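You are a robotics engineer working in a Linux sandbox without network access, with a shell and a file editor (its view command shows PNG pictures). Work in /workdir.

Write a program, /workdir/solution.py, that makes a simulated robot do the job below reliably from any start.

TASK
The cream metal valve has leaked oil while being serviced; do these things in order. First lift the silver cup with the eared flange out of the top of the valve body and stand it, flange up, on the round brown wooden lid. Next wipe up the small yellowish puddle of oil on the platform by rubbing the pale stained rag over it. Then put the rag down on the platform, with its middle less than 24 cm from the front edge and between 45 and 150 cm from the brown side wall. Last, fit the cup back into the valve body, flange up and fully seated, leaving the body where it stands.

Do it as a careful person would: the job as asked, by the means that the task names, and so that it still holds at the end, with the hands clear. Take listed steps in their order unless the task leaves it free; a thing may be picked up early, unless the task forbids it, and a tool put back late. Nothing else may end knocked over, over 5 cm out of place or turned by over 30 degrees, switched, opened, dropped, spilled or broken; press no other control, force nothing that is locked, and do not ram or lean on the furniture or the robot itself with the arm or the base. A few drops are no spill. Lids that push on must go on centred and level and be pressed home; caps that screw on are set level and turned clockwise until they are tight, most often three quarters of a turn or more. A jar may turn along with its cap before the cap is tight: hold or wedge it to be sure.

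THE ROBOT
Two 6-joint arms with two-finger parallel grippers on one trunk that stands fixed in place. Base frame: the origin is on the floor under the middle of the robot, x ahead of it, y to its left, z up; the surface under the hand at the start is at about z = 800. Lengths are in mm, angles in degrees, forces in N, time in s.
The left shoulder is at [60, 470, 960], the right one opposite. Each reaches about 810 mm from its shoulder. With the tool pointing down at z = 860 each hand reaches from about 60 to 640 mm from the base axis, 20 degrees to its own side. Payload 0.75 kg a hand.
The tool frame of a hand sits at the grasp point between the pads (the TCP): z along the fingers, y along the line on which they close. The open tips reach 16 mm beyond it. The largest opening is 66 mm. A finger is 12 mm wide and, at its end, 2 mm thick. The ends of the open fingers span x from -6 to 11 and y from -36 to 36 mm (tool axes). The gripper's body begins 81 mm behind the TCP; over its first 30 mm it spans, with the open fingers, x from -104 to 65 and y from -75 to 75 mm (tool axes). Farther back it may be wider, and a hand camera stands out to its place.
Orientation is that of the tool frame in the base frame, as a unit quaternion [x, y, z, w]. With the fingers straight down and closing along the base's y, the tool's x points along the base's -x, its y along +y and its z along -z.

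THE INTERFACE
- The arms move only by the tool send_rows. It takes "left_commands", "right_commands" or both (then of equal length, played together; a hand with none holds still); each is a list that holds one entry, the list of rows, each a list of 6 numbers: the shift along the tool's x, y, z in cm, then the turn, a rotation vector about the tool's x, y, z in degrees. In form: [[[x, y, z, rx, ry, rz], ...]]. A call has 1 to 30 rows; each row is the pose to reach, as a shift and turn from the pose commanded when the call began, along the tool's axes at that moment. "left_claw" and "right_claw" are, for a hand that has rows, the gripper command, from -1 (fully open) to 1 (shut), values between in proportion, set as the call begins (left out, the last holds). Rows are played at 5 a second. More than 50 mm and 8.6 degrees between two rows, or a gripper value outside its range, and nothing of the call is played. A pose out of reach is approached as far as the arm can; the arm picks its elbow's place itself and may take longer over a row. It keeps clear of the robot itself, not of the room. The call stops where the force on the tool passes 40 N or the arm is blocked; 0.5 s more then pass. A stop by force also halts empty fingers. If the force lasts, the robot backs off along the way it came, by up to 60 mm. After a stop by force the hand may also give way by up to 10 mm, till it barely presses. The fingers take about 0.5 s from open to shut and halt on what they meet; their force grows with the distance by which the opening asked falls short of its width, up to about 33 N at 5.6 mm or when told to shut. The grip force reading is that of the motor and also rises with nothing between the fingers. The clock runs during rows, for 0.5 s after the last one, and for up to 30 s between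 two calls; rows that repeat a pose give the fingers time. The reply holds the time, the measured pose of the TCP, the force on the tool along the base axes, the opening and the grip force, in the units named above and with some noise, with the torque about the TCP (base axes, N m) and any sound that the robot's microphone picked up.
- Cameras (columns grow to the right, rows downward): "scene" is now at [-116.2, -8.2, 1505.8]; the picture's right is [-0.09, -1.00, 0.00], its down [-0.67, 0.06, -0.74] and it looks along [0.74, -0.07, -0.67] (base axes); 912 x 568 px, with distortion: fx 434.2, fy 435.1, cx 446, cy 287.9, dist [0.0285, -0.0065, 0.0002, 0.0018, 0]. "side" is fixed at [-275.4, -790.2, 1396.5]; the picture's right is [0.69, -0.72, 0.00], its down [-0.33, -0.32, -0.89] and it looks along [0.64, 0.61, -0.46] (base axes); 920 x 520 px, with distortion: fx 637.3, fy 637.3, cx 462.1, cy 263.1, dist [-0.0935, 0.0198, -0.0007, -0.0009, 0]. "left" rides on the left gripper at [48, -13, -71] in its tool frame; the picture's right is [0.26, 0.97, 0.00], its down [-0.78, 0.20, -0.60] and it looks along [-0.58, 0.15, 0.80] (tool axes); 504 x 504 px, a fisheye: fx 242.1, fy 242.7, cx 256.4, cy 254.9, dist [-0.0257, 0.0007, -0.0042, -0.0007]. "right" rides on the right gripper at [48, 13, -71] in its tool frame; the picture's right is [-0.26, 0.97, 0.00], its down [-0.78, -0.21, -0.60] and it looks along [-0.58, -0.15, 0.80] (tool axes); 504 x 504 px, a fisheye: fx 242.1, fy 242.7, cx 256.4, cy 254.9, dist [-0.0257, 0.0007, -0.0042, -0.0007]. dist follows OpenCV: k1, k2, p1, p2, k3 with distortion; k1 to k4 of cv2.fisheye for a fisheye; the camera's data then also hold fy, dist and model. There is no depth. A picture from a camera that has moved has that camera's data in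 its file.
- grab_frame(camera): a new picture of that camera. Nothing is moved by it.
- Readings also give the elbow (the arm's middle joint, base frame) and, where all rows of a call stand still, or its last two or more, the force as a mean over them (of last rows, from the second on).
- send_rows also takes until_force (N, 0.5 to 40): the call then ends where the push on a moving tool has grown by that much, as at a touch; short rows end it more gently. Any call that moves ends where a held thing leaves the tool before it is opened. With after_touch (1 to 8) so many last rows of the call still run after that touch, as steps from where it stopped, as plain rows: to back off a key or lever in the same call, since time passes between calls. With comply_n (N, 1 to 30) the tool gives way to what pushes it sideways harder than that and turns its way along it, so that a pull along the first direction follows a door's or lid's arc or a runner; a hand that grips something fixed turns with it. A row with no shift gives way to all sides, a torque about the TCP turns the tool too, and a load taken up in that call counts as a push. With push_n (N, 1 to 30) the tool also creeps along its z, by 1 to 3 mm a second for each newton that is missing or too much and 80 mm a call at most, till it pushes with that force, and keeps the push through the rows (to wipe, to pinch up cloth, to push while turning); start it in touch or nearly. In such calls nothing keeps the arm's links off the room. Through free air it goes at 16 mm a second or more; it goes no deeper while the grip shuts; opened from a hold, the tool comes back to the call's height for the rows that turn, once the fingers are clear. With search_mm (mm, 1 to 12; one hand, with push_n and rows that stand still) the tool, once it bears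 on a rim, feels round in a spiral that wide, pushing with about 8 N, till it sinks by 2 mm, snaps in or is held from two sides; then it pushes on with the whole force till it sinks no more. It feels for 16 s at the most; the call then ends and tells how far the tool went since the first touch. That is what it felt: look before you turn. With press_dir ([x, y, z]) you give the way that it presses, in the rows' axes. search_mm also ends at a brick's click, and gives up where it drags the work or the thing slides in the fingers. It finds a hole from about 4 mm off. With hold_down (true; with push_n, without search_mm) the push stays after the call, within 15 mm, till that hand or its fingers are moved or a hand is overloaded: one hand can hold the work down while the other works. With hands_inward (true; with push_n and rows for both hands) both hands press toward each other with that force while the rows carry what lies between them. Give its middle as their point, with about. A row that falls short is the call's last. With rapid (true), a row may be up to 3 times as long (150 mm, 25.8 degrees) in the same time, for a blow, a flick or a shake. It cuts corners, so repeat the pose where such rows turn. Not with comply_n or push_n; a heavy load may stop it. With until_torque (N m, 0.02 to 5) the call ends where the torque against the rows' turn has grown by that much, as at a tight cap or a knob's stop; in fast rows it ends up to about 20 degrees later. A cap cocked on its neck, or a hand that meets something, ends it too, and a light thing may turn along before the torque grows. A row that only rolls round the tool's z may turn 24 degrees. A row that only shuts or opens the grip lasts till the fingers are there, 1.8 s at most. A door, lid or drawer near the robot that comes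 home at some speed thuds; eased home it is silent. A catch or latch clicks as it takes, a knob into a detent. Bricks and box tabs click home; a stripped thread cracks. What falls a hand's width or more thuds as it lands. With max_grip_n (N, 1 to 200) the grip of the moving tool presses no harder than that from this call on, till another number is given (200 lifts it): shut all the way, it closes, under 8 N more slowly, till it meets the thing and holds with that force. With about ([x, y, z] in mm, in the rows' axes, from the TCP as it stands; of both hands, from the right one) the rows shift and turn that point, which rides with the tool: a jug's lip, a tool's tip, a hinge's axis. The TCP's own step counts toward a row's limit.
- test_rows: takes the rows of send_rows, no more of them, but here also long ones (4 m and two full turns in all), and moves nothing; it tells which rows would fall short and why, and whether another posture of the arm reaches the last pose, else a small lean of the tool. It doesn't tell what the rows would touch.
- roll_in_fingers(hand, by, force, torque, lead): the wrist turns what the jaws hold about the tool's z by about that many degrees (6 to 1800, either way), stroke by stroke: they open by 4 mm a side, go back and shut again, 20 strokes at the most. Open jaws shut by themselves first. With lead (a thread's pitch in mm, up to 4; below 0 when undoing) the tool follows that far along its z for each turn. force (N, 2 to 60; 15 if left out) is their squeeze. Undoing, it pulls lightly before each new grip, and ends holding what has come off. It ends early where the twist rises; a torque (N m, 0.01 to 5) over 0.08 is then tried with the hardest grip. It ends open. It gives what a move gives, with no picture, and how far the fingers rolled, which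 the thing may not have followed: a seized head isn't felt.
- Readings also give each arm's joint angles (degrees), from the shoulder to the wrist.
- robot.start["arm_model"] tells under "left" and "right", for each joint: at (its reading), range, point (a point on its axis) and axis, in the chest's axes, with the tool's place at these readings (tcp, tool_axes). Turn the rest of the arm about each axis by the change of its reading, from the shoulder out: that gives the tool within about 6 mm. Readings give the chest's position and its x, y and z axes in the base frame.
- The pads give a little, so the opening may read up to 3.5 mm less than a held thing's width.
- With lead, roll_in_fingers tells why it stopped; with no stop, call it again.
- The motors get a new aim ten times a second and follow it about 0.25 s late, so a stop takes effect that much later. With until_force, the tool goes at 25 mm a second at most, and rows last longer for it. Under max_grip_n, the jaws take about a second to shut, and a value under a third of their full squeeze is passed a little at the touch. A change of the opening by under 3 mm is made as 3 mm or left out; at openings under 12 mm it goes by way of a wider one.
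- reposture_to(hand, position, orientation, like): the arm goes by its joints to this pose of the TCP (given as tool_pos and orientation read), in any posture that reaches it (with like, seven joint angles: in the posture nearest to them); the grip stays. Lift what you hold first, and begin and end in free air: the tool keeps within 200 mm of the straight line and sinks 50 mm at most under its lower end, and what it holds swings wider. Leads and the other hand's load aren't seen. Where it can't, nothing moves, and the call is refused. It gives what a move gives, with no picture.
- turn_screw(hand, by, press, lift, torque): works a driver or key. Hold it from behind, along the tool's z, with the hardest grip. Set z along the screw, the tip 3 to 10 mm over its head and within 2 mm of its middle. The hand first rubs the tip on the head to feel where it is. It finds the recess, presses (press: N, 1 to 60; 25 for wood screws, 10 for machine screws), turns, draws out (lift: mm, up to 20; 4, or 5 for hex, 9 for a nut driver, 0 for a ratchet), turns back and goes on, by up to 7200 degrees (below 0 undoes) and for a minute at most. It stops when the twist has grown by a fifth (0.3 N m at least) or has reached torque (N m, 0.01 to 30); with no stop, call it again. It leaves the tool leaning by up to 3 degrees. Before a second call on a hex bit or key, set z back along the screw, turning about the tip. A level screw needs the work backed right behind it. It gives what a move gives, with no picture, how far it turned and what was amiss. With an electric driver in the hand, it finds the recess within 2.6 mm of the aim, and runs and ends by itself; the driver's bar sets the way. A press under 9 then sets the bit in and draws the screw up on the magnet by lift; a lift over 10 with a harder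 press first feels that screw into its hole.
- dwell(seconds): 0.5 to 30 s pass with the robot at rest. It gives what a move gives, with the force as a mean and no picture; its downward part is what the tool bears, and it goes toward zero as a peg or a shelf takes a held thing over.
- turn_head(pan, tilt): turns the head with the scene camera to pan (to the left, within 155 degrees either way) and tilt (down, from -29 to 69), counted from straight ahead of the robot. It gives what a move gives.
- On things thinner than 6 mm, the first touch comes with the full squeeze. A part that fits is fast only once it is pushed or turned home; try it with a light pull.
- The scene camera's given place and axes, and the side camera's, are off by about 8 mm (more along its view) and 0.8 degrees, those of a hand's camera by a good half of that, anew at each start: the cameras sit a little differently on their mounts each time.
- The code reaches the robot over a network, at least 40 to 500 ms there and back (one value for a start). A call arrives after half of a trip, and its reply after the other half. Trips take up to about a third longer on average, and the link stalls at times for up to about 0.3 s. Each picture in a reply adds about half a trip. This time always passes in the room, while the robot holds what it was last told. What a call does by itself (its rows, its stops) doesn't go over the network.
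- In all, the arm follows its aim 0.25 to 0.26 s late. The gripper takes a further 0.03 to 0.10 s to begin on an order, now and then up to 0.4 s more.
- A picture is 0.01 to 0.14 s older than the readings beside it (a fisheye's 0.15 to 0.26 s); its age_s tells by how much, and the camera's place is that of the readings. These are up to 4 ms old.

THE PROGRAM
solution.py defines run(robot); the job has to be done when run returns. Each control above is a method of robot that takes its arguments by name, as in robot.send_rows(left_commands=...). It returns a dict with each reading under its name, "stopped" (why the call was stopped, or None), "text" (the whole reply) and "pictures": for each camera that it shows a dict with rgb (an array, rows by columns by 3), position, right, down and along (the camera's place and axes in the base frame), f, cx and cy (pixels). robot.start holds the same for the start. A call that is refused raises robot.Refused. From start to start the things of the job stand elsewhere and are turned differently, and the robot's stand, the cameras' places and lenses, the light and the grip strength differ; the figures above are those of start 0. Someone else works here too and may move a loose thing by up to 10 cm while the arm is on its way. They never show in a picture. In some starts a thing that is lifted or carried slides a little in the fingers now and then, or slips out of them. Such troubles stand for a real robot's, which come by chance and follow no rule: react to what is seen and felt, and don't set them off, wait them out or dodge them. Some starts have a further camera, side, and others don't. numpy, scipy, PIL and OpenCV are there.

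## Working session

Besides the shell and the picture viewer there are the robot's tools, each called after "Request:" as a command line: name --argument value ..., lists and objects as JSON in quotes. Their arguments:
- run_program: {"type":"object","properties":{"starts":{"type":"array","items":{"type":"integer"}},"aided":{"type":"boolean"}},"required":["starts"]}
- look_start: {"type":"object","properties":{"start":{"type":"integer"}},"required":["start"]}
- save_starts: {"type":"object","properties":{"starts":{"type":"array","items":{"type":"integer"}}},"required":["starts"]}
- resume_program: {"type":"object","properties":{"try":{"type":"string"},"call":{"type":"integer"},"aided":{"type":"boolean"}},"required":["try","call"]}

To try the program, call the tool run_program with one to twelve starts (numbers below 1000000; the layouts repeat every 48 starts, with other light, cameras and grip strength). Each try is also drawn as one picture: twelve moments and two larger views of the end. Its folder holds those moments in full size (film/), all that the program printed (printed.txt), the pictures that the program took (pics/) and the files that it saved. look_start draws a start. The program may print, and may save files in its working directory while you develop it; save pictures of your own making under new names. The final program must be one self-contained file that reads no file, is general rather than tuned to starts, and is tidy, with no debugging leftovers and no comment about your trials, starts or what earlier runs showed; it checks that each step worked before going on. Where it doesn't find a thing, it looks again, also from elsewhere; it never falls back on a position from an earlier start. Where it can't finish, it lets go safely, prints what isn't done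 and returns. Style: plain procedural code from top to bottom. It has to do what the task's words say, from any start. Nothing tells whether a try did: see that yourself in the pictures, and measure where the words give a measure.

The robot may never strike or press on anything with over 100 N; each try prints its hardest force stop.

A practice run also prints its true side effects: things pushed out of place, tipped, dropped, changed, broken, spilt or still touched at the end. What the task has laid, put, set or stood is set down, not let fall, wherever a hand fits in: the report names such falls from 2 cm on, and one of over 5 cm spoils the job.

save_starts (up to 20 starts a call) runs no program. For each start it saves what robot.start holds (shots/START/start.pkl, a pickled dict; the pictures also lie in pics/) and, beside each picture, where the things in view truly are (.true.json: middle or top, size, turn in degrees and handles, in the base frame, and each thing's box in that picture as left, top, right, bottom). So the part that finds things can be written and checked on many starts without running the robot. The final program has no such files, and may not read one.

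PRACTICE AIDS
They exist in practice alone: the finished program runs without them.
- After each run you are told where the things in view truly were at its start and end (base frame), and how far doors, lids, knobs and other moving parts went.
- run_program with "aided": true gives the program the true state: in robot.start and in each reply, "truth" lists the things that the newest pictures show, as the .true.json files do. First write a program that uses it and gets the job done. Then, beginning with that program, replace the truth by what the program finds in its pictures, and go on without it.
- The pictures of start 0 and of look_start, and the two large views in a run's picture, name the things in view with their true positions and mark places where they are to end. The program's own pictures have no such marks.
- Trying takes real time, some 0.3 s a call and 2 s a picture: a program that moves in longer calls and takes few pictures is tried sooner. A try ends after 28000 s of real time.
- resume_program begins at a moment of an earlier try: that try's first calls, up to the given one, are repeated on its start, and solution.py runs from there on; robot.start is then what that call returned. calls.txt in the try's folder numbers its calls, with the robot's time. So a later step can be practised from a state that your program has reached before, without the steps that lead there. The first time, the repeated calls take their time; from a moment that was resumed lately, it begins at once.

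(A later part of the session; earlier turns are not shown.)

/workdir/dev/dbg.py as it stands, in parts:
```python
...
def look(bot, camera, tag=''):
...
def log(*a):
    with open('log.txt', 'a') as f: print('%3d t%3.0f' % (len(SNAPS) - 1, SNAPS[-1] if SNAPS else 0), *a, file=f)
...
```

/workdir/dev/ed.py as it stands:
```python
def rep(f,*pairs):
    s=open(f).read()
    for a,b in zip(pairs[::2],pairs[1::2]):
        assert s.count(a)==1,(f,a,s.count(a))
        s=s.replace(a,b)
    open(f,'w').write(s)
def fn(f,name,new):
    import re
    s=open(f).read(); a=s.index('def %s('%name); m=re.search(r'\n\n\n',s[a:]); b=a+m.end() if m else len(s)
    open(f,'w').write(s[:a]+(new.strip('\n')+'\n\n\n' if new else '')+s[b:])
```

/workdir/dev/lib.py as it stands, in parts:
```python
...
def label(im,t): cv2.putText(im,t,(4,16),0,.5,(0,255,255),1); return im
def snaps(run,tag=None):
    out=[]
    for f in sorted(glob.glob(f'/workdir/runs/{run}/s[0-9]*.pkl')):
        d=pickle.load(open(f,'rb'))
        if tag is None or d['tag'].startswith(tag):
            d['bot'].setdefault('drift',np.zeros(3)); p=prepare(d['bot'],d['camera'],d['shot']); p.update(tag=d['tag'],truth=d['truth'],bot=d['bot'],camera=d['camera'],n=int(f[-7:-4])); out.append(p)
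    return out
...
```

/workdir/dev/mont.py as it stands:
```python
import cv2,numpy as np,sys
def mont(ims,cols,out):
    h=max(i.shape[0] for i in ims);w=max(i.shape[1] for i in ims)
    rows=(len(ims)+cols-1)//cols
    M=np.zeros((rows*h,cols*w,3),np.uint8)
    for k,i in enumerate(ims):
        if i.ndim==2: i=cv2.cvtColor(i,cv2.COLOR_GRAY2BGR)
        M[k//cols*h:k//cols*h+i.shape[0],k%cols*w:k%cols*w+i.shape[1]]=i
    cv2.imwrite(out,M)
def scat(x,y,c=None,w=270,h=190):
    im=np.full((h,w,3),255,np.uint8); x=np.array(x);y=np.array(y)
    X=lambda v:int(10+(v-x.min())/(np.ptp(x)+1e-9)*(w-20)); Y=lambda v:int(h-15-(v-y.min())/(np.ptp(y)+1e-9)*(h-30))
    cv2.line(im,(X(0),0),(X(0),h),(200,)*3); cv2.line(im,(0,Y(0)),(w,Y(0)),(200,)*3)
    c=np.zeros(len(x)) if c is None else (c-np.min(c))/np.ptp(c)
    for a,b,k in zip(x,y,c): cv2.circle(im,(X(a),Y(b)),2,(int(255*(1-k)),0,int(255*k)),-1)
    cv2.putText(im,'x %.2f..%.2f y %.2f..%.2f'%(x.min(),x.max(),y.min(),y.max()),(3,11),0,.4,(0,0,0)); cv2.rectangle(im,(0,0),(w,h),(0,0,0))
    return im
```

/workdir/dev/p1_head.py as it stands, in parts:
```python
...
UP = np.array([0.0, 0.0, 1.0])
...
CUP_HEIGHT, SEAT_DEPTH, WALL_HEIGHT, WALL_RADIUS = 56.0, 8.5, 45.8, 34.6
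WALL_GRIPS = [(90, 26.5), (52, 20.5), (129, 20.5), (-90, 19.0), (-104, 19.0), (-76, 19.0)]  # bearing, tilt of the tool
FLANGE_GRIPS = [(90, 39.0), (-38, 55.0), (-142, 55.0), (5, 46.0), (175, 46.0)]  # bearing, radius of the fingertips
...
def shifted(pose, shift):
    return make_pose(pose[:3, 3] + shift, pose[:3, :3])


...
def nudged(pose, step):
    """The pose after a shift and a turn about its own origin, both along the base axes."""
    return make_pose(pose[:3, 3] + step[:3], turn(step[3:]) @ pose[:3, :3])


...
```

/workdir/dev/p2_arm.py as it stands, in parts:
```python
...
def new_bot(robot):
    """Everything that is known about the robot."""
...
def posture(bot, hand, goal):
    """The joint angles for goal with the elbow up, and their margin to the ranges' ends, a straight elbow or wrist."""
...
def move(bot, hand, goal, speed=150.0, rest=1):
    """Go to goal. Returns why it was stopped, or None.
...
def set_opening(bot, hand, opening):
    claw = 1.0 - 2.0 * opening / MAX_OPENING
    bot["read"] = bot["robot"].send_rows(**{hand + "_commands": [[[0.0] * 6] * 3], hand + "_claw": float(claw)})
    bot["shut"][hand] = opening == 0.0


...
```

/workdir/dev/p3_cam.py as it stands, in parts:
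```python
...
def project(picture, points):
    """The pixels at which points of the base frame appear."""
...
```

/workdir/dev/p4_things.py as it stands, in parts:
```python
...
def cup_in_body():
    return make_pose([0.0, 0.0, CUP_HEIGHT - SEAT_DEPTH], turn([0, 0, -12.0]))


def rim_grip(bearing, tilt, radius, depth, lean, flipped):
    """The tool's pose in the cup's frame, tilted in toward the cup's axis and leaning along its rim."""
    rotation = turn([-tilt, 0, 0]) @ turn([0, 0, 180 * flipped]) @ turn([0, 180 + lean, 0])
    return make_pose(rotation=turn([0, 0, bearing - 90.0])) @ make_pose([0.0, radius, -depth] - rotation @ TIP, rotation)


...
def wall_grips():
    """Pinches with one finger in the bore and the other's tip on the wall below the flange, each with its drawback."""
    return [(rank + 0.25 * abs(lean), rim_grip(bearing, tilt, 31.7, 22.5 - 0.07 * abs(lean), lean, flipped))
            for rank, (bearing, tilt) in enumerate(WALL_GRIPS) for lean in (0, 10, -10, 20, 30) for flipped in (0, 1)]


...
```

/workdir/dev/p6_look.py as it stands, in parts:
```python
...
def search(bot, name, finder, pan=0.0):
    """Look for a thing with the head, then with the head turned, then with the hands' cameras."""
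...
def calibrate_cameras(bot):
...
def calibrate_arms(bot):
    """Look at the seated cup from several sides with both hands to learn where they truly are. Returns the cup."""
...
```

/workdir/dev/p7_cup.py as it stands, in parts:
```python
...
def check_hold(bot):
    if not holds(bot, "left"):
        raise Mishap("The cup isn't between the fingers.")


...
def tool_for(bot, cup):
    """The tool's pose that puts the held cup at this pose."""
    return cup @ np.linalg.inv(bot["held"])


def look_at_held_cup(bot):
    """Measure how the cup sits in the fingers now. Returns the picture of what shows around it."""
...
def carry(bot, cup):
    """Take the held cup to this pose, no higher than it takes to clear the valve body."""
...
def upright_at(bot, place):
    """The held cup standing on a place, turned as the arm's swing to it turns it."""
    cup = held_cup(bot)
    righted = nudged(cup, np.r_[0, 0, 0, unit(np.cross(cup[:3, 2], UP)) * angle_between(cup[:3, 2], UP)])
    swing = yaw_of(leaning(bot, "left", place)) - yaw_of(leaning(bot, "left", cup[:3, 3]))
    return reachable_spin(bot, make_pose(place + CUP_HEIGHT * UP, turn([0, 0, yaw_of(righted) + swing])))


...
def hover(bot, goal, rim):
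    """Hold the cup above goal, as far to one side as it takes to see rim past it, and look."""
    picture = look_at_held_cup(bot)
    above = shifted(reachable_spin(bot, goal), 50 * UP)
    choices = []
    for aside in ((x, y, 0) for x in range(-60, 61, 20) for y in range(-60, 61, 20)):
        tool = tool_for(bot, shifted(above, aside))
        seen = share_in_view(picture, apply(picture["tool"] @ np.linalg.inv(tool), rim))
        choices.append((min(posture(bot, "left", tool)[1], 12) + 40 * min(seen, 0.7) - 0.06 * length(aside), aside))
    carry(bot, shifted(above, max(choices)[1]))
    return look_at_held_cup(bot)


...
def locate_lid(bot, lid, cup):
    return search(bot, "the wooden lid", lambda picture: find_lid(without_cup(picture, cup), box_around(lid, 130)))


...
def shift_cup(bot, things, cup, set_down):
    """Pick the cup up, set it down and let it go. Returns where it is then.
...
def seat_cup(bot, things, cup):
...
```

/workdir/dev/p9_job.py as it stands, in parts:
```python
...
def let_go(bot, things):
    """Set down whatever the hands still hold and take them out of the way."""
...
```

Request:
run_program --starts '[4,19,10,17,6,9,2,11,13,14]' --aided true

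```text
start 4: the program ran to its end; ended at 292 s after 150 calls; force stops 0; side effects: none; picture: runs/023_start4/film.png
truly, at the start (base frame, mm): flanged cup middle [376.0, 45.0, 905.0], turned 133.0 degrees; wooden lid middle [306.0, 256.0, 819.0], turned -173.0 degrees; wiping rag middle [579.0, -278.0, 806.0], its own corners [[458.0, -194.0, 801.0], [508.0, -372.0, 801.0], [663.0, -414.0, 801.0], [610.0, -140.0, 801.0]], 78% lying open; platform front strip top [340.0, -150.0, 800.0], turned -90.0 degrees; valve body seat top [371.0, 39.0, 877.0], turned 145.0 degrees; valve body middle [376.0, 45.0, 841.0], turned 145.0 degrees
truly, at the end (base frame, mm): flanged cup middle [377.0, 44.0, 905.0], turned 133.0 degrees; wooden lid middle [306.0, 256.0, 819.0], turned -173.0 degrees; wiping rag middle [579.0, -278.0, 806.0], its own corners [[458.0, -194.0, 801.0], [508.0, -372.0, 801.0], [663.0, -414.0, 801.0], [610.0, -140.0, 801.0]], 78% lying open; platform front strip top [340.0, -150.0, 800.0], turned -90.0 degrees; valve body seat top [372.0, 39.0, 877.0], turned 145.0 degrees; degreaser spray trigger middle [527.0, -766.0, 1025.0], turned to -0.0 degrees (shut 0.0, open 20.0); wire brush middle [515.0, -600.0, 820.0], turned -86.0 degrees; flake of brake lining middle [548.0, 345.0, 801.0], turned -82.0 degrees; pale cotton waste middle [616.0, 424.0, 825.0]; plaster chip middle [576.0, 299.0, 802.0], turned -60.0 degrees; nut middle [614.0, -615.0, 818.0], turned -50.0 degrees
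truly, parts that move: degreaser spray trigger turns from 0 (shut) to 20 (open) degrees: -0 at the start, -0 to -0 on the way, -0 at the end
All done.

start 19: the program ran to its end; ended at 312 s after 158 calls; force stops 4, the hardest at 40 N; side effects: none; picture: runs/023_start19/film.png
truly, at the start (base frame, mm): flanged cup middle [444.0, -61.0, 905.0], turned 33.0 degrees; wooden lid middle [295.0, 269.0, 819.0], turned -44.0 degrees; wiping rag middle [579.0, -328.0, 806.0], its own corners [[458.0, -243.0, 801.0], [508.0, -422.0, 801.0], [663.0, -464.0, 801.0], [610.0, -190.0, 801.0]], 78% lying open; platform front strip top [340.0, -200.0, 800.0], turned -90.0 degrees; valve body seat top [439.0, -55.0, 877.0], turned 45.0 degrees; valve body middle [444.0, -61.0, 841.0], turned 45.0 degrees; oily cotton waste middle [639.0, 173.0, 819.0]; flake of brake lining middle [548.0, 296.0, 801.0], turned -82.0 degrees
truly, at the end (base frame, mm): flanged cup middle [442.0, -65.0, 905.0], turned 29.0 degrees; wooden lid middle [295.0, 269.0, 819.0], turned -44.0 degrees; wiping rag middle [579.0, -328.0, 806.0], its own corners [[458.0, -243.0, 801.0], [508.0, -422.0, 801.0], [663.0, -464.0, 801.0], [610.0, -190.0, 801.0]], 78% lying open; platform front strip top [340.0, -200.0, 800.0], turned -90.0 degrees; valve body seat top [439.0, -59.0, 877.0], turned 41.0 degrees; flake of brake lining middle [548.0, 296.0, 801.0], turned -82.0 degrees; wire brush middle [515.0, -650.0, 820.0], turned -86.0 degrees; degreaser spray trigger middle [527.0, -816.0, 1025.0], turned to -0.0 degrees (shut 0.0, open 20.0); pale cotton waste middle [616.0, 374.0, 825.0]
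truly, parts that move: degreaser spray trigger turns from 0 (shut) to 20 (open) degrees: -0 at the start, -0 to -0 on the way, -0 at the end
All done.

start 10: the program ran to its end; ended at 308 s after 159 calls; force stops 0; side effects: none; picture: runs/023_start10/film.png
truly, at the start (base frame, mm): flanged cup middle [380.0, 23.0, 905.0], turned 15.0 degrees; wooden lid middle [362.0, 359.0, 819.0], turned 6.0 degrees; wiping rag middle [579.0, -178.0, 806.0], its own corners [[458.0, -94.0, 801.0], [508.0, -272.0, 801.0], [663.0, -314.0, 801.0], [610.0, -40.0, 801.0]], 78% lying open; platform front strip top [340.0, -50.0, 800.0], turned -90.0 degrees; valve body seat top [377.0, 30.0, 877.0], turned 26.0 degrees; valve body middle [380.0, 23.0, 841.0], turned 26.0 degrees
truly, at the end (base frame, mm): flanged cup middle [379.0, 23.0, 905.0], turned 14.0 degrees; wooden lid middle [362.0, 359.0, 819.0], turned 6.0 degrees; wiping rag middle [579.0, -178.0, 806.0], its own corners [[458.0, -94.0, 801.0], [508.0, -272.0, 801.0], [663.0, -314.0, 801.0], [610.0, -40.0, 801.0]], 78% lying open; platform front strip top [340.0, -50.0, 800.0], turned -90.0 degrees; valve body seat top [377.0, 30.0, 877.0], turned 26.0 degrees; degreaser spray trigger middle [527.0, -666.0, 1025.0], turned to -0.0 degrees (shut 0.0, open 20.0); wire brush middle [515.0, -500.0, 820.0], turned -86.0 degrees; flake of brake lining middle [548.0, 445.0, 801.0], turned -82.0 degrees; degreaser spray middle [540.0, -700.0, 935.0], turned -70.0 degrees; pale cotton waste middle [616.0, 524.0, 825.0]; nut middle [614.0, -515.0, 818.0], turned -50.0 degrees; lid middle [670.0, -675.0, 953.0], turned 110.0 degrees; oily cotton waste middle [639.0, 323.0, 819.0]
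truly, parts that move: degreaser spray trigger turns from 0 (shut) to 20 (open) degrees: -0 at the start, -0 to -0 on the way, -0 at the end
All done.

start 17: the program ran to its end; ended at 347 s after 183 calls; force stops 0; side effects: none; picture: runs/023_start17/film.png
truly, at the start (base frame, mm): flanged cup middle [474.0, -31.0, 905.0], turned 88.0 degrees; wooden lid middle [328.0, 342.0, 819.0], turned 97.0 degrees; wiping rag middle [579.0, -278.0, 806.0], its own corners [[458.0, -194.0, 801.0], [508.0, -372.0, 801.0], [663.0, -414.0, 801.0], [610.0, -140.0, 801.0]], 78% lying open; platform front strip top [340.0, -150.0, 800.0], turned -90.0 degrees; valve body seat top [466.0, -31.0, 877.0], turned 100.0 degrees; valve body middle [474.0, -31.0, 841.0], turned 100.0 degrees; oily cotton waste middle [639.0, 223.0, 819.0]; flake of brake lining middle [548.0, 345.0, 801.0], turned -82.0 degrees
truly, at the end (base frame, mm): flanged cup middle [476.0, -31.0, 905.0], turned 93.0 degrees; wooden lid middle [328.0, 342.0, 819.0], turned 97.0 degrees; wiping rag middle [579.0, -278.0, 806.0], its own corners [[458.0, -194.0, 801.0], [508.0, -372.0, 801.0], [663.0, -414.0, 801.0], [610.0, -140.0, 801.0]], 78% lying open; platform front strip top [340.0, -150.0, 800.0], turned -90.0 degrees; valve body seat top [468.0, -31.0, 877.0], turned 104.0 degrees; degreaser spray trigger middle [527.0, -766.0, 1025.0], turned to -0.0 degrees (shut 0.0, open 20.0); wire brush middle [515.0, -600.0, 820.0], turned -86.0 degrees; flake of brake lining middle [548.0, 345.0, 801.0], turned -82.0 degrees; pale cotton waste middle [616.0, 424.0, 825.0]; nut middle [614.0, -615.0, 818.0], turned -50.0 degrees
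truly, parts that move: degreaser spray trigger turns from 0 (shut) to 20 (open) degrees: -0 at the start, -0 to -0 on the way, -0 at the end
All done.

start 6: the program ran to its end; ended at 292 s after 183 calls; force stops 0; side effects: none; picture: runs/023_start6/film.png
truly, at the start (base frame, mm): flanged cup middle [399.0, -34.0, 905.0], turned 161.0 degrees; wooden lid middle [282.0, 118.0, 819.0], turned 92.0 degrees; wiping rag middle [579.0, -278.0, 806.0], its own corners [[458.0, -193.0, 801.0], [508.0, -372.0, 801.0], [663.0, -414.0, 801.0], [610.0, -140.0, 801.0]], 78% lying open; platform front strip top [340.0, -150.0, 800.0], turned -90.0 degrees; valve body seat top [397.0, -42.0, 877.0], turned 173.0 degrees; valve body middle [399.0, -35.0, 841.0], turned 173.0 degrees; wire brush middle [515.0, -600.0, 820.0], turned -86.0 degrees; degreaser spray trigger middle [527.0, -766.0, 1025.0], turned to -0.0 degrees (shut 0.0, open 20.0); nut middle [614.0, -615.0, 818.0], turned -50.0 degrees
truly, at the end (base frame, mm): flanged cup middle [398.0, -35.0, 905.0], turned 161.0 degrees; wooden lid middle [282.0, 118.0, 819.0], turned 92.0 degrees; wiping rag middle [579.0, -278.0, 806.0], its own corners [[458.0, -193.0, 801.0], [508.0, -372.0, 801.0], [663.0, -414.0, 801.0], [610.0, -140.0, 801.0]], 78% lying open; platform front strip top [340.0, -150.0, 800.0], turned -90.0 degrees; valve body seat top [397.0, -42.0, 877.0], turned 173.0 degrees; degreaser spray trigger middle [527.0, -766.0, 1025.0], turned to -0.0 degrees (shut 0.0, open 20.0); wire brush middle [515.0, -600.0, 820.0], turned -86.0 degrees; flake of brake lining middle [548.0, 346.0, 801.0], turned -82.0 degrees; pale cotton waste middle [616.0, 424.0, 825.0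]; nut middle [614.0, -615.0, 818.0], turned -50.0 degrees
truly, parts that move: degreaser spray trigger turns from 0 (shut) to 20 (open) degrees: -0 at the start, -0 to -0 on the way, -0 at the end
All done.

start 9: the program ran to its end; ended at 278 s after 153 calls; force stops 0; side effects: none; picture: runs/023_start9/film.png
truly, at the start (base frame, mm): flanged cup middle [407.0, -29.0, 905.0], turned 142.0 degrees; wooden lid middle [407.0, 229.0, 819.0], turned 114.0 degrees; wiping rag middle [579.0, -328.0, 806.0], its own corners [[458.0, -243.0, 801.0], [508.0, -422.0, 801.0], [663.0, -464.0, 801.0], [610.0, -190.0, 801.0]], 78% lying open; platform front strip top [340.0, -200.0, 800.0], turned -90.0 degrees; valve body seat top [403.0, -36.0, 877.0], turned 154.0 degrees; valve body middle [408.0, -30.0, 841.0], turned 154.0 degrees; oily cotton waste middle [639.0, 173.0, 819.0]; flake of brake lining middle [548.0, 296.0, 801.0], turned -82.0 degrees
truly, at the end (base frame, mm): flanged cup middle [407.0, -29.0, 905.0], turned 142.0 degrees; wooden lid middle [407.0, 229.0, 819.0], turned 115.0 degrees; wiping rag middle [579.0, -328.0, 806.0], its own corners [[458.0, -243.0, 801.0], [508.0, -422.0, 801.0], [663.0, -464.0, 801.0], [610.0, -190.0, 801.0]], 78% lying open; platform front strip top [340.0, -200.0, 800.0], turned -90.0 degrees; valve body seat top [404.0, -36.0, 877.0], turned 154.0 degrees; wire brush middle [515.0, -650.0, 820.0], turned -86.0 degrees; flake of brake lining middle [548.0, 296.0, 801.0], turned -82.0 degrees; degreaser spray trigger middle [527.0, -816.0, 1025.0], turned to -0.0 degrees (shut 0.0, open 20.0); pale cotton waste middle [616.0, 374.0, 825.0]
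truly, parts that move: degreaser spray trigger turns from 0 (shut) to 20 (open) degrees: -0 at the start, -0 to -0 on the way, -0 at the end
All done.

start 2: the program ran to its end; ended at 277 s after 161 calls; force stops 0; side effects: none; picture: runs/023_start2/film.png
truly, at the start (base frame, mm): flanged cup middle [316.0, 144.0, 905.0], turned -104.0 degrees; wooden lid middle [373.0, 322.0, 819.0], turned 143.0 degrees; wiping rag middle [579.0, -278.0, 806.0], its own corners [[458.0, -194.0, 801.0], [508.0, -372.0, 801.0], [663.0, -414.0, 801.0], [610.0, -140.0, 801.0]], 78% lying open; platform front strip top [340.0, -150.0, 800.0], turned -90.0 degrees; valve body seat top [324.0, 143.0, 877.0], turned -92.0 degrees; valve body middle [316.0, 144.0, 841.0], turned -92.0 degrees
truly, at the end (base frame, mm): flanged cup middle [312.0, 143.0, 905.0], turned -106.0 degrees; wooden lid middle [373.0, 322.0, 819.0], turned 143.0 degrees; wiping rag middle [579.0, -278.0, 806.0], its own corners [[458.0, -194.0, 801.0], [508.0, -372.0, 801.0], [663.0, -414.0, 801.0], [610.0, -140.0, 801.0]], 78% lying open; platform front strip top [340.0, -150.0, 800.0], turned -90.0 degrees; valve body seat top [318.0, 141.0, 877.0], turned -94.0 degrees; degreaser spray trigger middle [527.0, -766.0, 1025.0], turned to -0.0 degrees (shut 0.0, open 20.0); wire brush middle [515.0, -600.0, 820.0], turned -86.0 degrees; valve body middle [310.0, 143.0, 841.0], turned -94.0 degrees; flake of brake lining middle [548.0, 345.0, 801.0], turned -82.0 degrees; pale cotton waste middle [616.0, 424.0, 825.0]; plaster chip middle [576.0, 299.0, 802.0], turned -60.0 degrees; nut middle [614.0, -615.0, 818.0], turned -50.0 degrees; degreaser spray middle [540.0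, -800.0, 935.0], turned -70.0 degrees
truly, parts that move: degreaser spray trigger turns from 0 (shut) to 20 (open) degrees: -0 at the start, -0 to -0 on the way, -0 at the end
All done.

start 11: the program ran to its end; ended at 269 s after 155 calls; force stops 0; side effects: none; picture: runs/023_start11/film.png
truly, at the start (base frame, mm): flanged cup middle [323.0, -22.0, 905.0], turned 122.0 degrees; wooden lid middle [350.0, 205.0, 819.0], turned -143.0 degrees; wiping rag middle [579.0, -328.0, 806.0], its own corners [[458.0, -243.0, 801.0], [508.0, -422.0, 801.0], [663.0, -464.0, 801.0], [610.0, -190.0, 801.0]], 78% lying open; platform front strip top [340.0, -200.0, 800.0], turned -90.0 degrees; valve body seat top [317.0, -27.0, 877.0], turned 134.0 degrees; valve body middle [323.0, -23.0, 841.0], turned 134.0 degrees
truly, at the end (base frame, mm): flanged cup middle [326.0, -23.0, 905.0], turned 122.0 degrees; wooden lid middle [350.0, 205.0, 819.0], turned -143.0 degrees; wiping rag middle [579.0, -328.0, 806.0], its own corners [[458.0, -243.0, 801.0], [508.0, -422.0, 801.0], [663.0, -464.0, 801.0], [610.0, -190.0, 801.0]], 78% lying open; platform front strip top [340.0, -200.0, 800.0], turned -90.0 degrees; valve body seat top [320.0, -28.0, 877.0], turned 133.0 degrees; wire brush middle [515.0, -650.0, 820.0], turned -86.0 degrees; degreaser spray trigger middle [527.0, -816.0, 1025.0], turned to -0.0 degrees (shut 0.0, open 20.0); flake of brake lining middle [548.0, 296.0, 801.0], turned -82.0 degrees; pale cotton waste middle [616.0, 374.0, 825.0]
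truly, parts that move: degreaser spray trigger turns from 0 (shut) to 20 (open) degrees: -0 at the start, -0 to -0 on the way, -0 at the end
All done.

start 13: the program ran to its end; ended at 349 s after 181 calls; force stops 0; side effects: none; picture: runs/023_start13/film.png
truly, at the start (base frame, mm): flanged cup middle [470.0, 1.0, 905.0], turned 87.0 degrees; wooden lid middle [436.0, 227.0, 819.0], turned -101.0 degrees; wiping rag middle [579.0, -278.0, 806.0], its own corners [[458.0, -194.0, 801.0], [508.0, -372.0, 801.0], [663.0, -414.0, 801.0], [610.0, -140.0, 801.0]], 78% lying open; platform front strip top [340.0, -150.0, 800.0], turned -90.0 degrees; valve body seat top [462.0, 0.0, 877.0], turned 99.0 degrees; valve body middle [470.0, 1.0, 841.0], turned 99.0 degrees; stone mortar middle [719.0, 690.0, 859.0], turned -90.0 degrees; pale cotton waste middle [616.0, 424.0, 825.0]; flake of brake lining middle [548.0, 345.0, 801.0], turned -82.0 degrees
truly, at the end (base frame, mm): flanged cup middle [468.0, 0.0, 905.0], turned 88.0 degrees; wooden lid middle [436.0, 227.0, 819.0], turned -101.0 degrees; wiping rag middle [579.0, -278.0, 806.0], its own corners [[458.0, -194.0, 801.0], [508.0, -372.0, 801.0], [663.0, -414.0, 801.0], [610.0, -140.0, 801.0]], 78% lying open; platform front strip top [340.0, -150.0, 800.0], turned -90.0 degrees; valve body seat top [462.0, 1.0, 877.0], turned 99.0 degrees; degreaser spray trigger middle [527.0, -766.0, 1025.0], turned to -0.0 degrees (shut 0.0, open 20.0); wire brush middle [515.0, -600.0, 820.0], turned -86.0 degrees; flake of brake lining middle [548.0, 345.0, 801.0], turned -82.0 degrees; pale cotton waste middle [616.0, 424.0, 825.0]; nut middle [614.0, -615.0, 818.0], turned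 -50.0 degrees; degreaser spray middle [540.0, -800.0, 935.0], turned -70.0 degrees
truly, parts that move: degreaser spray trigger turns from 0 (shut) to 20 (open) degrees: -0 at the start, -0 to -0 on the way, -0 at the end
All done.

start 14: the program ran to its end; ended at 385 s after 189 calls; force stops 0; side effects: none; picture: runs/023_start14/film.png
truly, at the start (base frame, mm): flanged cup middle [466.0, 45.0, 905.0], turned 76.0 degrees; wooden lid middle [308.0, 215.0, 819.0], turned -103.0 degrees; wiping rag middle [579.0, -328.0, 806.0], its own corners [[458.0, -243.0, 801.0], [508.0, -422.0, 801.0], [663.0, -464.0, 801.0], [610.0, -190.0, 801.0]], 78% lying open; platform front strip top [340.0, -200.0, 800.0], turned -90.0 degrees; valve body seat top [458.0, 46.0, 877.0], turned 88.0 degrees; valve body middle [466.0, 44.0, 841.0], turned 88.0 degrees; stone mortar middle [719.0, 640.0, 859.0], turned -90.0 degrees; pale cotton waste middle [616.0, 374.0, 825.0]
truly, at the end (base frame, mm): flanged cup middle [464.0, 45.0, 905.0], turned 75.0 degrees; wooden lid middle [308.0, 215.0, 819.0], turned -103.0 degrees; wiping rag middle [579.0, -328.0, 806.0], its own corners [[458.0, -243.0, 801.0], [508.0, -422.0, 801.0], [663.0, -464.0, 801.0], [610.0, -190.0, 801.0]], 78% lying open; platform front strip top [340.0, -200.0, 800.0], turned -90.0 degrees; valve body seat top [458.0, 46.0, 877.0], turned 88.0 degrees; wire brush middle [515.0, -650.0, 820.0], turned -86.0 degrees; flake of brake lining middle [548.0, 296.0, 801.0], turned -82.0 degrees; degreaser spray trigger middle [527.0, -816.0, 1025.0], turned to -0.0 degrees (shut 0.0, open 20.0); pale cotton waste middle [616.0, 374.0, 825.0]; plaster chip middle [576.0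, 249.0, 802.0], turned -60.0 degrees
truly, parts that move: degreaser spray trigger turns from 0 (shut) to 20 (open) degrees: -0 at the start, -0 to -0 on the way, -0 at the end
All done.
```

```bash
cd /workdir/dev; cat > brief.py <<'E'
import sys,glob,re
# one compact line per run
for d in sorted(glob.glob('/workdir/runs/%s*'%sys.argv[1])):
    out=[]; sh=[]; hd=[]; tc=0
    def flush():
        global sh,hd,tc
        if hd: out.append('h%.2f t%.0f..%.0f d%.0f..%.0f r%.0f'%(min(h[0] for h in hd),-hd[0][1][3],-hd[-1][1][3],hd[0][1][4],hd[-1][1][4],hd[0][1][5]))
        if sh: out.append('s%.2f'%min(sh))
        if tc: out.append('touch%d'%tc)
        sh=[];hd=[];tc=0
    for l in open(d+'/log.txt'):
        t=re.sub(r'^ *-?\d+ t *\d+ +','',l.rstrip()); A=[[float(x) for x in re.findall(r'-?\d+\.?\d*',a)] for a in re.findall(r'\[([^\[\]]*)\]',t)]; w=t.split()
        if not w: continue
        if w[0]=='pick': flush(); out.append('| %s %.0f/%d/%.0f e%.0f'%(w[1][-4:],*A[0][:3],A[1][2]))
        elif w[0]=='sight': sh.append(float(w[1]))
        elif w[0]=='held': hd.append((float(w[1]),A[1]))
        elif w[0]=='touch': tc+=1
        elif w[0]=='STOPPED': out.append('STOP@%s(e%.0f%s)'%(l.split()[0],A[0][2],' left-tool' if 'left the tool' in t else ''))
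        elif w[0]=='MISHAP': out.append('MISHAP@%s(%s)'%(l.split()[0],' '.join(w[2:6])))
        elif w[0] in('seated?','on'): flush(); out.append('=%s'%A[0])
        elif w[0]=='oil': out.append('oil'+w[2])
        elif w[0]=='lifted': out.append('rag'+re.search(r'op[\d.]+',t)[0])
        elif t.startswith('rag lies'): out.append('lies%.0f/%.0f'%(float(w[-2]),float(w[-1])))
    flush(); print(d.split('start')[1],*out)
E
python3 brief.py 023
```

```text
10 s0.74 | _lid 90/1/0 e88 h0.71 t26..27 d23..22 r29 s0.71 =[1.2, -1.7, 0.5] | body 90/1/0 e123 h0.64 t28..28 d22..22 r30 s0.76 touch1 =[1.9, 0.2, 0.5]
11 s0.84 | _lid 52/1/0 e71 h0.72 t14..14 d23..23 r31 s0.74 =[2.7, 0.1, 0.6] | body 52/1/0 e106 h0.75 t15..14 d22..22 r31 s0.77 touch1 =[2.1, 0.4, 0.4]
13 s0.83 | _lid 90/0/20 e76 h0.81 t28..31 d20..20 r30 s0.86 =[8.8, -0.4, 0.4] | body 90/0/20 e79 h0.82 t30..32 d19..18 r32 s0.83 touch1 =[1.2, 0.6, 0.2]
14 s0.86 | _lid 90/0/-0 e74 h0.75 t27..28 d22..22 r30 s0.80 =[2.5, 0.1, 0.5] | body 52/1/0 e138 h0.65 t14..14 d24..23 r32 s0.74 touch4 =[1.3, 0.2, 0.3]
17 s0.76 | _lid 90/0/20 e69 h0.77 t27..29 d22..21 r32 s0.75 =[8.4, 0.3, 1.1] | body 90/0/20 e121 h0.77 t26..26 d22..22 r32 s0.81 touch3 =[1.6, 0.1, 0.4]
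19 s0.81 | _lid 52/1/-30 e62 h0.77 t17..16 d21..21 r32 s0.82 =[4.8, 0.4, 0.5] | body 52/1/-30 e152 STOP@30(e32) STOP@30(e34) STOP@31(e40) STOP@31(e41) h0.75 t17..16 d22..21 r31 s0.83 touch1 =[0.9, 0.5, 0.5]
2 s0.83 | _lid 129/0/-0 e91 h0.73 t10..10 d26..24 r33 s0.82 =[2.8, -1.8, 0.1] | body 129/0/-0 e111 h0.75 t13..12 d22..23 r32 s0.88 touch2 =[2.2, -0.9, 0.3]
4 s0.83 | _lid 52/1/0 e82 h0.72 t12..12 d23..23 r33 s0.73 =[5.6, -2.2, 0.3] | body 52/1/0 e132 h0.71 t12..11 d23..24 r33 s0.75 touch1 =[1.5, -0.4, 0.2]
6 s0.83 | _lid -90/0/-10 e71 h0.65 t16..16 d21..21 r32 s0.80 =[6.9, -2.0, 0.4] | body -90/0/-10 e121 h0.63 t14..9 d23..23 r32 s0.79 touch4 =[2.3, -0.1, 0.3]
9 s0.82 | _lid 52/1/10 e58 h0.65 t12..11 d22..24 r32 s0.74 =[11.6, -1.7, 1.2] | body -76/0/-10 e116 h0.74 t14..14 d21..20 r33 s0.82 touch1 =[2.1, 0.5, 0.1]
```

```bash
cd /workdir/dev; python3 - <<'E'
from ed import *
rep('p1_head.py','[(90, 26.5), (52, 20.5), (129, 20.5), (-90, 19.0), (-104, 19.0), (-76, 19.0)]','[(90, 27.5), (52, 14.5), (129, 14.0), (-90, 15.5), (-104, 15.5), (-76, 15.5)]')
rep('p4_things.py','rim_grip(bearing, tilt, 31.7, 22.5','rim_grip(bearing, tilt, 33.5 - 0.1 * tilt, 22.5',"one finger in the bore and the other's tip on the wall below the flange","one finger deep in the bore and the other outside the wall")
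rep('p7_cup.py','min(posture(bot, "left", tool)[1], 12) + 40','2 * min(posture(bot, "left", tool)[1], 14) + 40')
E
cat > drop.py <<'E'
def run(robot):
    bot, things = new_bot(robot), {}
    calibrate_cameras(bot)
    cup = calibrate_arms(bot)
    things["body"] = cup @ np.linalg.inv(cup_in_body())
    things["wall"] = search(bot, "the brown side wall", find_side_wall, pan=30.0)
    things["lid"] = search(bot, "the wooden lid", find_lid)
    things["overview"] = look(bot, "scene")
    rng = np.random.default_rng(int(abs(robot.start['left_tool_pos'][0]) * 10))
    def drop(bot, things):
        look_at_held_cup(bot)
        a = rng.uniform(0.45, 1.0)
        place = (1 - a) * things['body'][:3, 3] + a * things['lid'] + [rng.uniform(0, 60), rng.uniform(0, 60), 0]; place[2] = 915
        goal = upright_at(bot, place)
        carry(bot, goal)
        goal = nudged(shifted(goal, 15 * UP), np.r_[0, 0, 0, rng.normal(0, 22, 2), 0])
        if posture(bot, 'left', tool_for(bot, goal))[1] > 5: move(bot, 'left', tool_for(bot, goal))
        set_opening(bot, 'left', 22.0); set_opening(bot, 'left', 22.0); set_opening(bot, 'left', 0.0)
        check_hold(bot)
    try:
        for k in range(6):
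            cup = shift_cup(bot, things, cup, drop)
            things["lid"] = locate_lid(bot, things["lid"], cup)
        seat_cup(bot, things, cup)
    except Trouble as t: print(t)
    let_go(bot, things)
print = lambda *a, _p=print, **k: _p(*a, **k) if k or not isinstance(a[0], Mishap) else None
E
sed -i "s/out.append('| %s %.0f\/%d\/%.0f e%.0f'%(w\[1\]\[-4:\],\*A\[0\]\[:3\],A\[1\]\[2\]))/out.append('| %s %.0f\/%d\/%.0f e%.0f'%(w[1][-4:],*A[0][:3],A[1][2])+(' T%s@%.0f,%.0f,%.0f'%(w[-1],*A[2]) if 'TRUE' in t and A[2][2]<900 and not(A[2][2]==866 and w[-1]=='0') else ''))/" brief.py; ./mk drop.py
```

```text
(no output)
```

Request:
run_program --starts '[15,16,18,20]' --aided true

```text
start 15: the program ran to its end; ended at 282 s after 111 calls; force stops 0; side effects: valve cup was dropped, not set down; picture: runs/024_start15/film.png
truly, at the start (base frame, mm): flanged cup middle [413.0, 108.0, 905.0], turned -18.0 degrees; wooden lid middle [291.0, 291.0, 819.0], turned 81.0 degrees; wiping rag middle [579.0, -328.0, 806.0], its own corners [[458.0, -243.0, 801.0], [508.0, -422.0, 801.0], [663.0, -464.0, 801.0], [610.0, -190.0, 801.0]], 78% lying open; platform front strip top [340.0, -200.0, 800.0], turned -90.0 degrees; valve body seat top [414.0, 116.0, 877.0], turned -6.0 degrees; valve body middle [412.0, 109.0, 841.0], turned -6.0 degrees; flake of brake lining middle [548.0, 296.0, 801.0], turned -82.0 degrees; oily cotton waste middle [639.0, 173.0, 819.0]
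truly, at the end (base frame, mm): flanged cup middle [314.0, 463.0, 842.0], turned -7.0 degrees; wooden lid middle [292.0, 292.0, 819.0], turned 81.0 degrees; wiping rag middle [579.0, -328.0, 806.0], its own corners [[458.0, -243.0, 801.0], [508.0, -422.0, 801.0], [663.0, -464.0, 801.0], [610.0, -190.0, 801.0]], 78% lying open; platform front strip top [340.0, -200.0, 800.0], turned -90.0 degrees; valve body seat top [414.0, 116.0, 877.0], turned -6.0 degrees; wire brush middle [515.0, -650.0, 820.0], turned -86.0 degrees; flake of brake lining middle [548.0, 296.0, 801.0], turned -82.0 degrees; degreaser spray trigger middle [527.0, -816.0, 1025.0], turned to -0.0 degrees (shut 0.0, open 20.0); pale cotton waste middle [616.0, 374.0, 825.0]; valve body middle [412.0, 109.0, 841.0], turned -6.0 degrees
truly, parts that move: degreaser spray trigger turns from 0 (shut) to 20 (open) degrees: -0 at the start, -0 to -0 on the way, -0 at the end
the cup can't be made out from close by

start 16: the program ran to its end; ended at 694 s after 380 calls; force stops 0; side effects: none; picture: runs/024_start16/film.png
truly, at the start (base frame, mm): flanged cup middle [317.0, 88.0, 905.0], turned 128.0 degrees; wooden lid middle [315.0, 324.0, 819.0], turned -172.0 degrees; wiping rag middle [579.0, -278.0, 806.0], its own corners [[458.0, -194.0, 801.0], [508.0, -372.0, 801.0], [663.0, -414.0, 801.0], [610.0, -140.0, 801.0]], 78% lying open; platform front strip top [340.0, -150.0, 800.0], turned -90.0 degrees; valve body seat top [311.0, 82.0, 877.0], turned 140.0 degrees; valve body middle [317.0, 88.0, 841.0], turned 140.0 degrees
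truly, at the end (base frame, mm): flanged cup middle [316.0, 87.0, 905.0], turned 128.0 degrees; wooden lid middle [309.0, 324.0, 819.0], turned -177.0 degrees; wiping rag middle [579.0, -278.0, 806.0], its own corners [[458.0, -194.0, 801.0], [508.0, -372.0, 801.0], [663.0, -414.0, 801.0], [610.0, -140.0, 801.0]], 78% lying open; platform front strip top [340.0, -150.0, 800.0], turned -90.0 degrees; valve body seat top [311.0, 83.0, 877.0], turned 140.0 degrees; degreaser spray trigger middle [527.0, -766.0, 1025.0], turned to -0.0 degrees (shut 0.0, open 20.0); wire brush middle [515.0, -600.0, 820.0], turned -86.0 degrees; flake of brake lining middle [548.0, 345.0, 801.0], turned -82.0 degrees; pale cotton waste middle [620.0, 426.0, 825.0]; plaster chip middle [576.0, 299.0, 802.0], turned -60.0 degrees; valve body middle [317.0, 89.0, 841.0], turned 140.0 degrees; nut middle [614.0, -615.0, 818.0], turned -50.0 degrees
truly, parts that move: degreaser spray trigger turns from 0 (shut) to 20 (open) degrees: -0 at the start, -0 to -0 on the way, -0 at the end

start 18: the program ran to its end; ended at 960 s after 184 calls; force stops 0; side effects: valve cup is still touched; picture: runs/024_start18/film.png
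truly, at the start (base frame, mm): flanged cup middle [433.0, 126.0, 905.0], turned 143.0 degrees; wooden lid middle [270.0, 275.0, 819.0], turned 158.0 degrees; wiping rag middle [579.0, -178.0, 806.0], its own corners [[458.0, -94.0, 801.0], [508.0, -272.0, 801.0], [663.0, -314.0, 801.0], [610.0, -40.0, 801.0]], 78% lying open; platform front strip top [340.0, -50.0, 800.0], turned -90.0 degrees; valve body seat top [429.0, 119.0, 877.0], turned 155.0 degrees; valve body middle [433.0, 125.0, 841.0], turned 155.0 degrees
truly, at the end (base frame, mm): flanged cup middle [202.0, 137.0, 839.0], turned 82.0 degrees; wooden lid middle [270.0, 274.0, 819.0], turned 158.0 degrees; wiping rag middle [579.0, -178.0, 806.0], its own corners [[458.0, -94.0, 801.0], [508.0, -272.0, 801.0], [663.0, -314.0, 801.0], [610.0, -40.0, 801.0]], 78% lying open; platform front strip top [340.0, -50.0, 800.0], turned -90.0 degrees; valve body seat top [429.0, 119.0, 877.0], turned 155.0 degrees; degreaser spray trigger middle [527.0, -666.0, 1025.0], turned to -0.0 degrees (shut 0.0, open 20.0); wire brush middle [515.0, -500.0, 820.0], turned -86.0 degrees; flake of brake lining middle [548.0, 445.0, 801.0], turned -82.0 degrees; degreaser spray middle [540.0, -700.0, 935.0], turned -70.0 degrees; plaster chip middle [576.0, 399.0, 802.0], turned -60.0 degrees; pale cotton waste middle [616.0, 524.0, 825.0]; nut middle [614.0, -515.0, 818.0], turned -50.0 degrees; valve body middle [433.0, 126.0, 841.0], turned 155.0 degrees; oily cotton waste middle [639.0, 323.0, 819.0]; lid middle [670.0, -675.0, 953.0], turned 110.0 degrees
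truly, parts that move: degreaser spray trigger turns from 0 (shut) to 20 (open) degrees: -0 at the start, -0 to -0 on the way, -0 at the end
the cup can't be made out from close by

start 20: the program ran to its end; ended at 725 s after 166 calls; force stops 0; side effects: none; picture: runs/024_start20/film.png
truly, at the start (base frame, mm): flanged cup middle [380.0, 109.0, 905.0], turned -144.0 degrees; wooden lid middle [308.0, 327.0, 819.0], turned 144.0 degrees; wiping rag middle [579.0, -178.0, 806.0], its own corners [[458.0, -93.0, 801.0], [508.0, -272.0, 801.0], [663.0, -314.0, 801.0], [610.0, -40.0, 801.0]], 78% lying open; platform front strip top [340.0, -50.0, 800.0], turned -90.0 degrees; valve body seat top [386.0, 104.0, 877.0], turned -132.0 degrees; valve body middle [381.0, 110.0, 841.0], turned -132.0 degrees; oily cotton waste middle [639.0, 323.0, 819.0]
truly, at the end (base frame, mm): flanged cup middle [497.0, 113.0, 838.0], turned 46.0 degrees; wooden lid middle [308.0, 327.0, 819.0], turned 144.0 degrees; wiping rag middle [579.0, -178.0, 806.0], its own corners [[458.0, -93.0, 801.0], [508.0, -272.0, 801.0], [663.0, -314.0, 801.0], [610.0, -40.0, 801.0]], 78% lying open; platform front strip top [340.0, -50.0, 800.0], turned -90.0 degrees; valve body seat top [384.0, 103.0, 877.0], turned -134.0 degrees; degreaser spray trigger middle [527.0, -666.0, 1025.0], turned to -0.0 degrees (shut 0.0, open 20.0); wire brush middle [515.0, -500.0, 820.0], turned -86.0 degrees; flake of brake lining middle [548.0, 446.0, 801.0], turned -82.0 degrees; degreaser spray middle [540.0, -700.0, 935.0], turned -70.0 degrees; plaster chip middle [576.0, 399.0, 802.0], turned -60.0 degrees; nut middle [614.0, -515.0, 818.0], turned -50.0 degrees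; pale cotton waste middle [616.0, 524.0, 825.0]; valve body middle [380.0, 109.0, 841.0], turned -134.0 degrees; lid middle [670.0, -675.0, 953.0], turned 110.0 degrees
truly, parts that move: degreaser spray trigger turns from 0 (shut) to 20 (open) degrees: -0 at the start, -0 to -0 on the way, -0 at the end
the cup can't be made out from close by
```

```bash
cd /workdir/dev; python3 brief.py 024 | sed "s/(cup isn't between the)//g"
```

```text
15 s0.88 | drop 129/1/0 e89 MISHAP@19 h0.83 t13..13 d22..22 r31 s0.16
16 s0.82 | drop 52/1/0 e98 MISHAP@19 h0.67 t13..13 d24..24 r31 s0.15 | drop 52/1/0 e137 T0@412,430,828 MISHAP@27 h0.76 t14..14 d23..23 r31 s0.16 | drop 52/1/0 e86 T0@470,422,828 MISHAP@35 h0.79 t13..13 d24..24 r32 s0.15 | drop 129/0/10 e87 T36@355,232,836 MISHAP@43 h0.71 t14..14 d22..22 r32 s0.32 | drop 52/1/0 e88 T0@416,285,828 MISHAP@51 h0.75 t14..14 d23..23 r32 s0.13 | drop 52/1/0 e86 T0@371,211,828 MISHAP@59 h0.76 t13..13 d24..24 r33 s0.16 | body -90/0/0 e86 T0@409,277,828 h0.72 t12..12 d24..24 r33 s0.80 touch1 =[0.4, 0.3, 0.3]
18 s0.83 | drop 52/1/0 e85 MISHAP@19 h0.74 t14..14 d22..22 r31 s0.16
20 s0.83 | drop -90/1/0 e109 MISHAP@19 h0.77 t16..16 d19..19 r31 s0.16
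```

```bash
cd /workdir/dev; for s in 15 18 20; do grep -A16 MISHAP ../runs/024_start$s/log.txt | grep -v changed | tail -n +3 | head -7 | cut -c1-120; done; cat > t6.py <<'E'
from lib import *
import sys
ims=[]
for a in sys.argv[1:]:
    run,ns=a.split(':'); S=snaps(run)
    for n in map(int,ns.split(',')):
        p=S[n]; t=p['truth'].get('flanged cup')
        if t is None: ims.append(label(cv2.resize(p['rgb'][:,:,::-1],(260,260)),'none %d'%n)); continue
        c=np.array(t['centre'])
        uv=project(p,c+np.array([[x,y,z] for x in (-70,70) for y in (-70,70) for z in (-30,30)])); m=project(p,c); r=np.ptp(uv,axis=0).max()/2; s=130/r
        ims.append(label(cv2.warpAffine(p['rgb'][:,:,::-1],np.array([[s,0,130-s*m[0]],[0,s,130-s*m[1]]]),(260,260),flags=cv2.INTER_CUBIC),'%d %s T%s'%(n,p['camera'],t.get('tilt'))))
mont(ims,6 if len(ims)%4 else 4,'m.png')
E
python3 t6.py 024_start15:21,22,24,26 024_start18:21,22,24,26 024_start20:21,22,24,26
```

```text
 21 t189   outline cup_edges 0.30 [437.7 114.8 861.4] 40 9
 21 t189   outline cup_edges 0.45 [465.  114.6 805.6] 28 148
 21 t189   outline cup_edges 0.45 [464.3 114.4 806.4] 28 148
 21 t189   outline cup_edges 0.47 [624.7 147.7 864.5] 84 56
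 21 t189   outline cup_edges 0.48 [193.4 427.8 817.3] -80 120
 21 t189   outline cup_edges 0.60 [294.7 489.  872.2] -8 77
 22 t222   sight 0.36 [303.8 485.1 849.4] [  9.2  -3.9 -22.9  -8.2 -13.3  -3.5]
 21 t209   outline cup_edges 0.33 [411.8 107.5 897.6] -177 5
 21 t209   outline cup_edges 0.48 [493.3 113.8 848.4] 84 58
 21 t209   outline cup_edges 0.44 [454.1 114.5 818. ] 6 152
 21 t209   outline cup_edges 0.40 [622.7 324.7 854.7] 102 54
 21 t209   outline cup_edges 0.40 [539.1 108.6 808.4] -98 122
 21 t209   outline cup_edges 0.53 [184.3 133.5 808.1] -58 122
 22 t241   outline cup_edges 0.34 [453.8 117.9 856.1] -137 3
 21 t198   outline cup_edges 0.35 [385.1 104.  855.8] 5 1
 21 t198   outline cup_edges 0.50 [389.1 129.7 851.8] 171 93
 21 t198   outline cup_edges 0.54 [507.3  96.7 852.7] 44 69
 21 t198   outline cup_edges 0.48 [490.7 115.3 810.1] 79 142
 21 t198   outline cup_edges 0.56 [498.5  90.  857.6] 49 68
 21 t198   outline cup_edges 0.41 [657.2 573.4 804.3] -3 146
 22 t230   outline cup_edges 0.31 [392.9 113.8 841.9] 178 2
```

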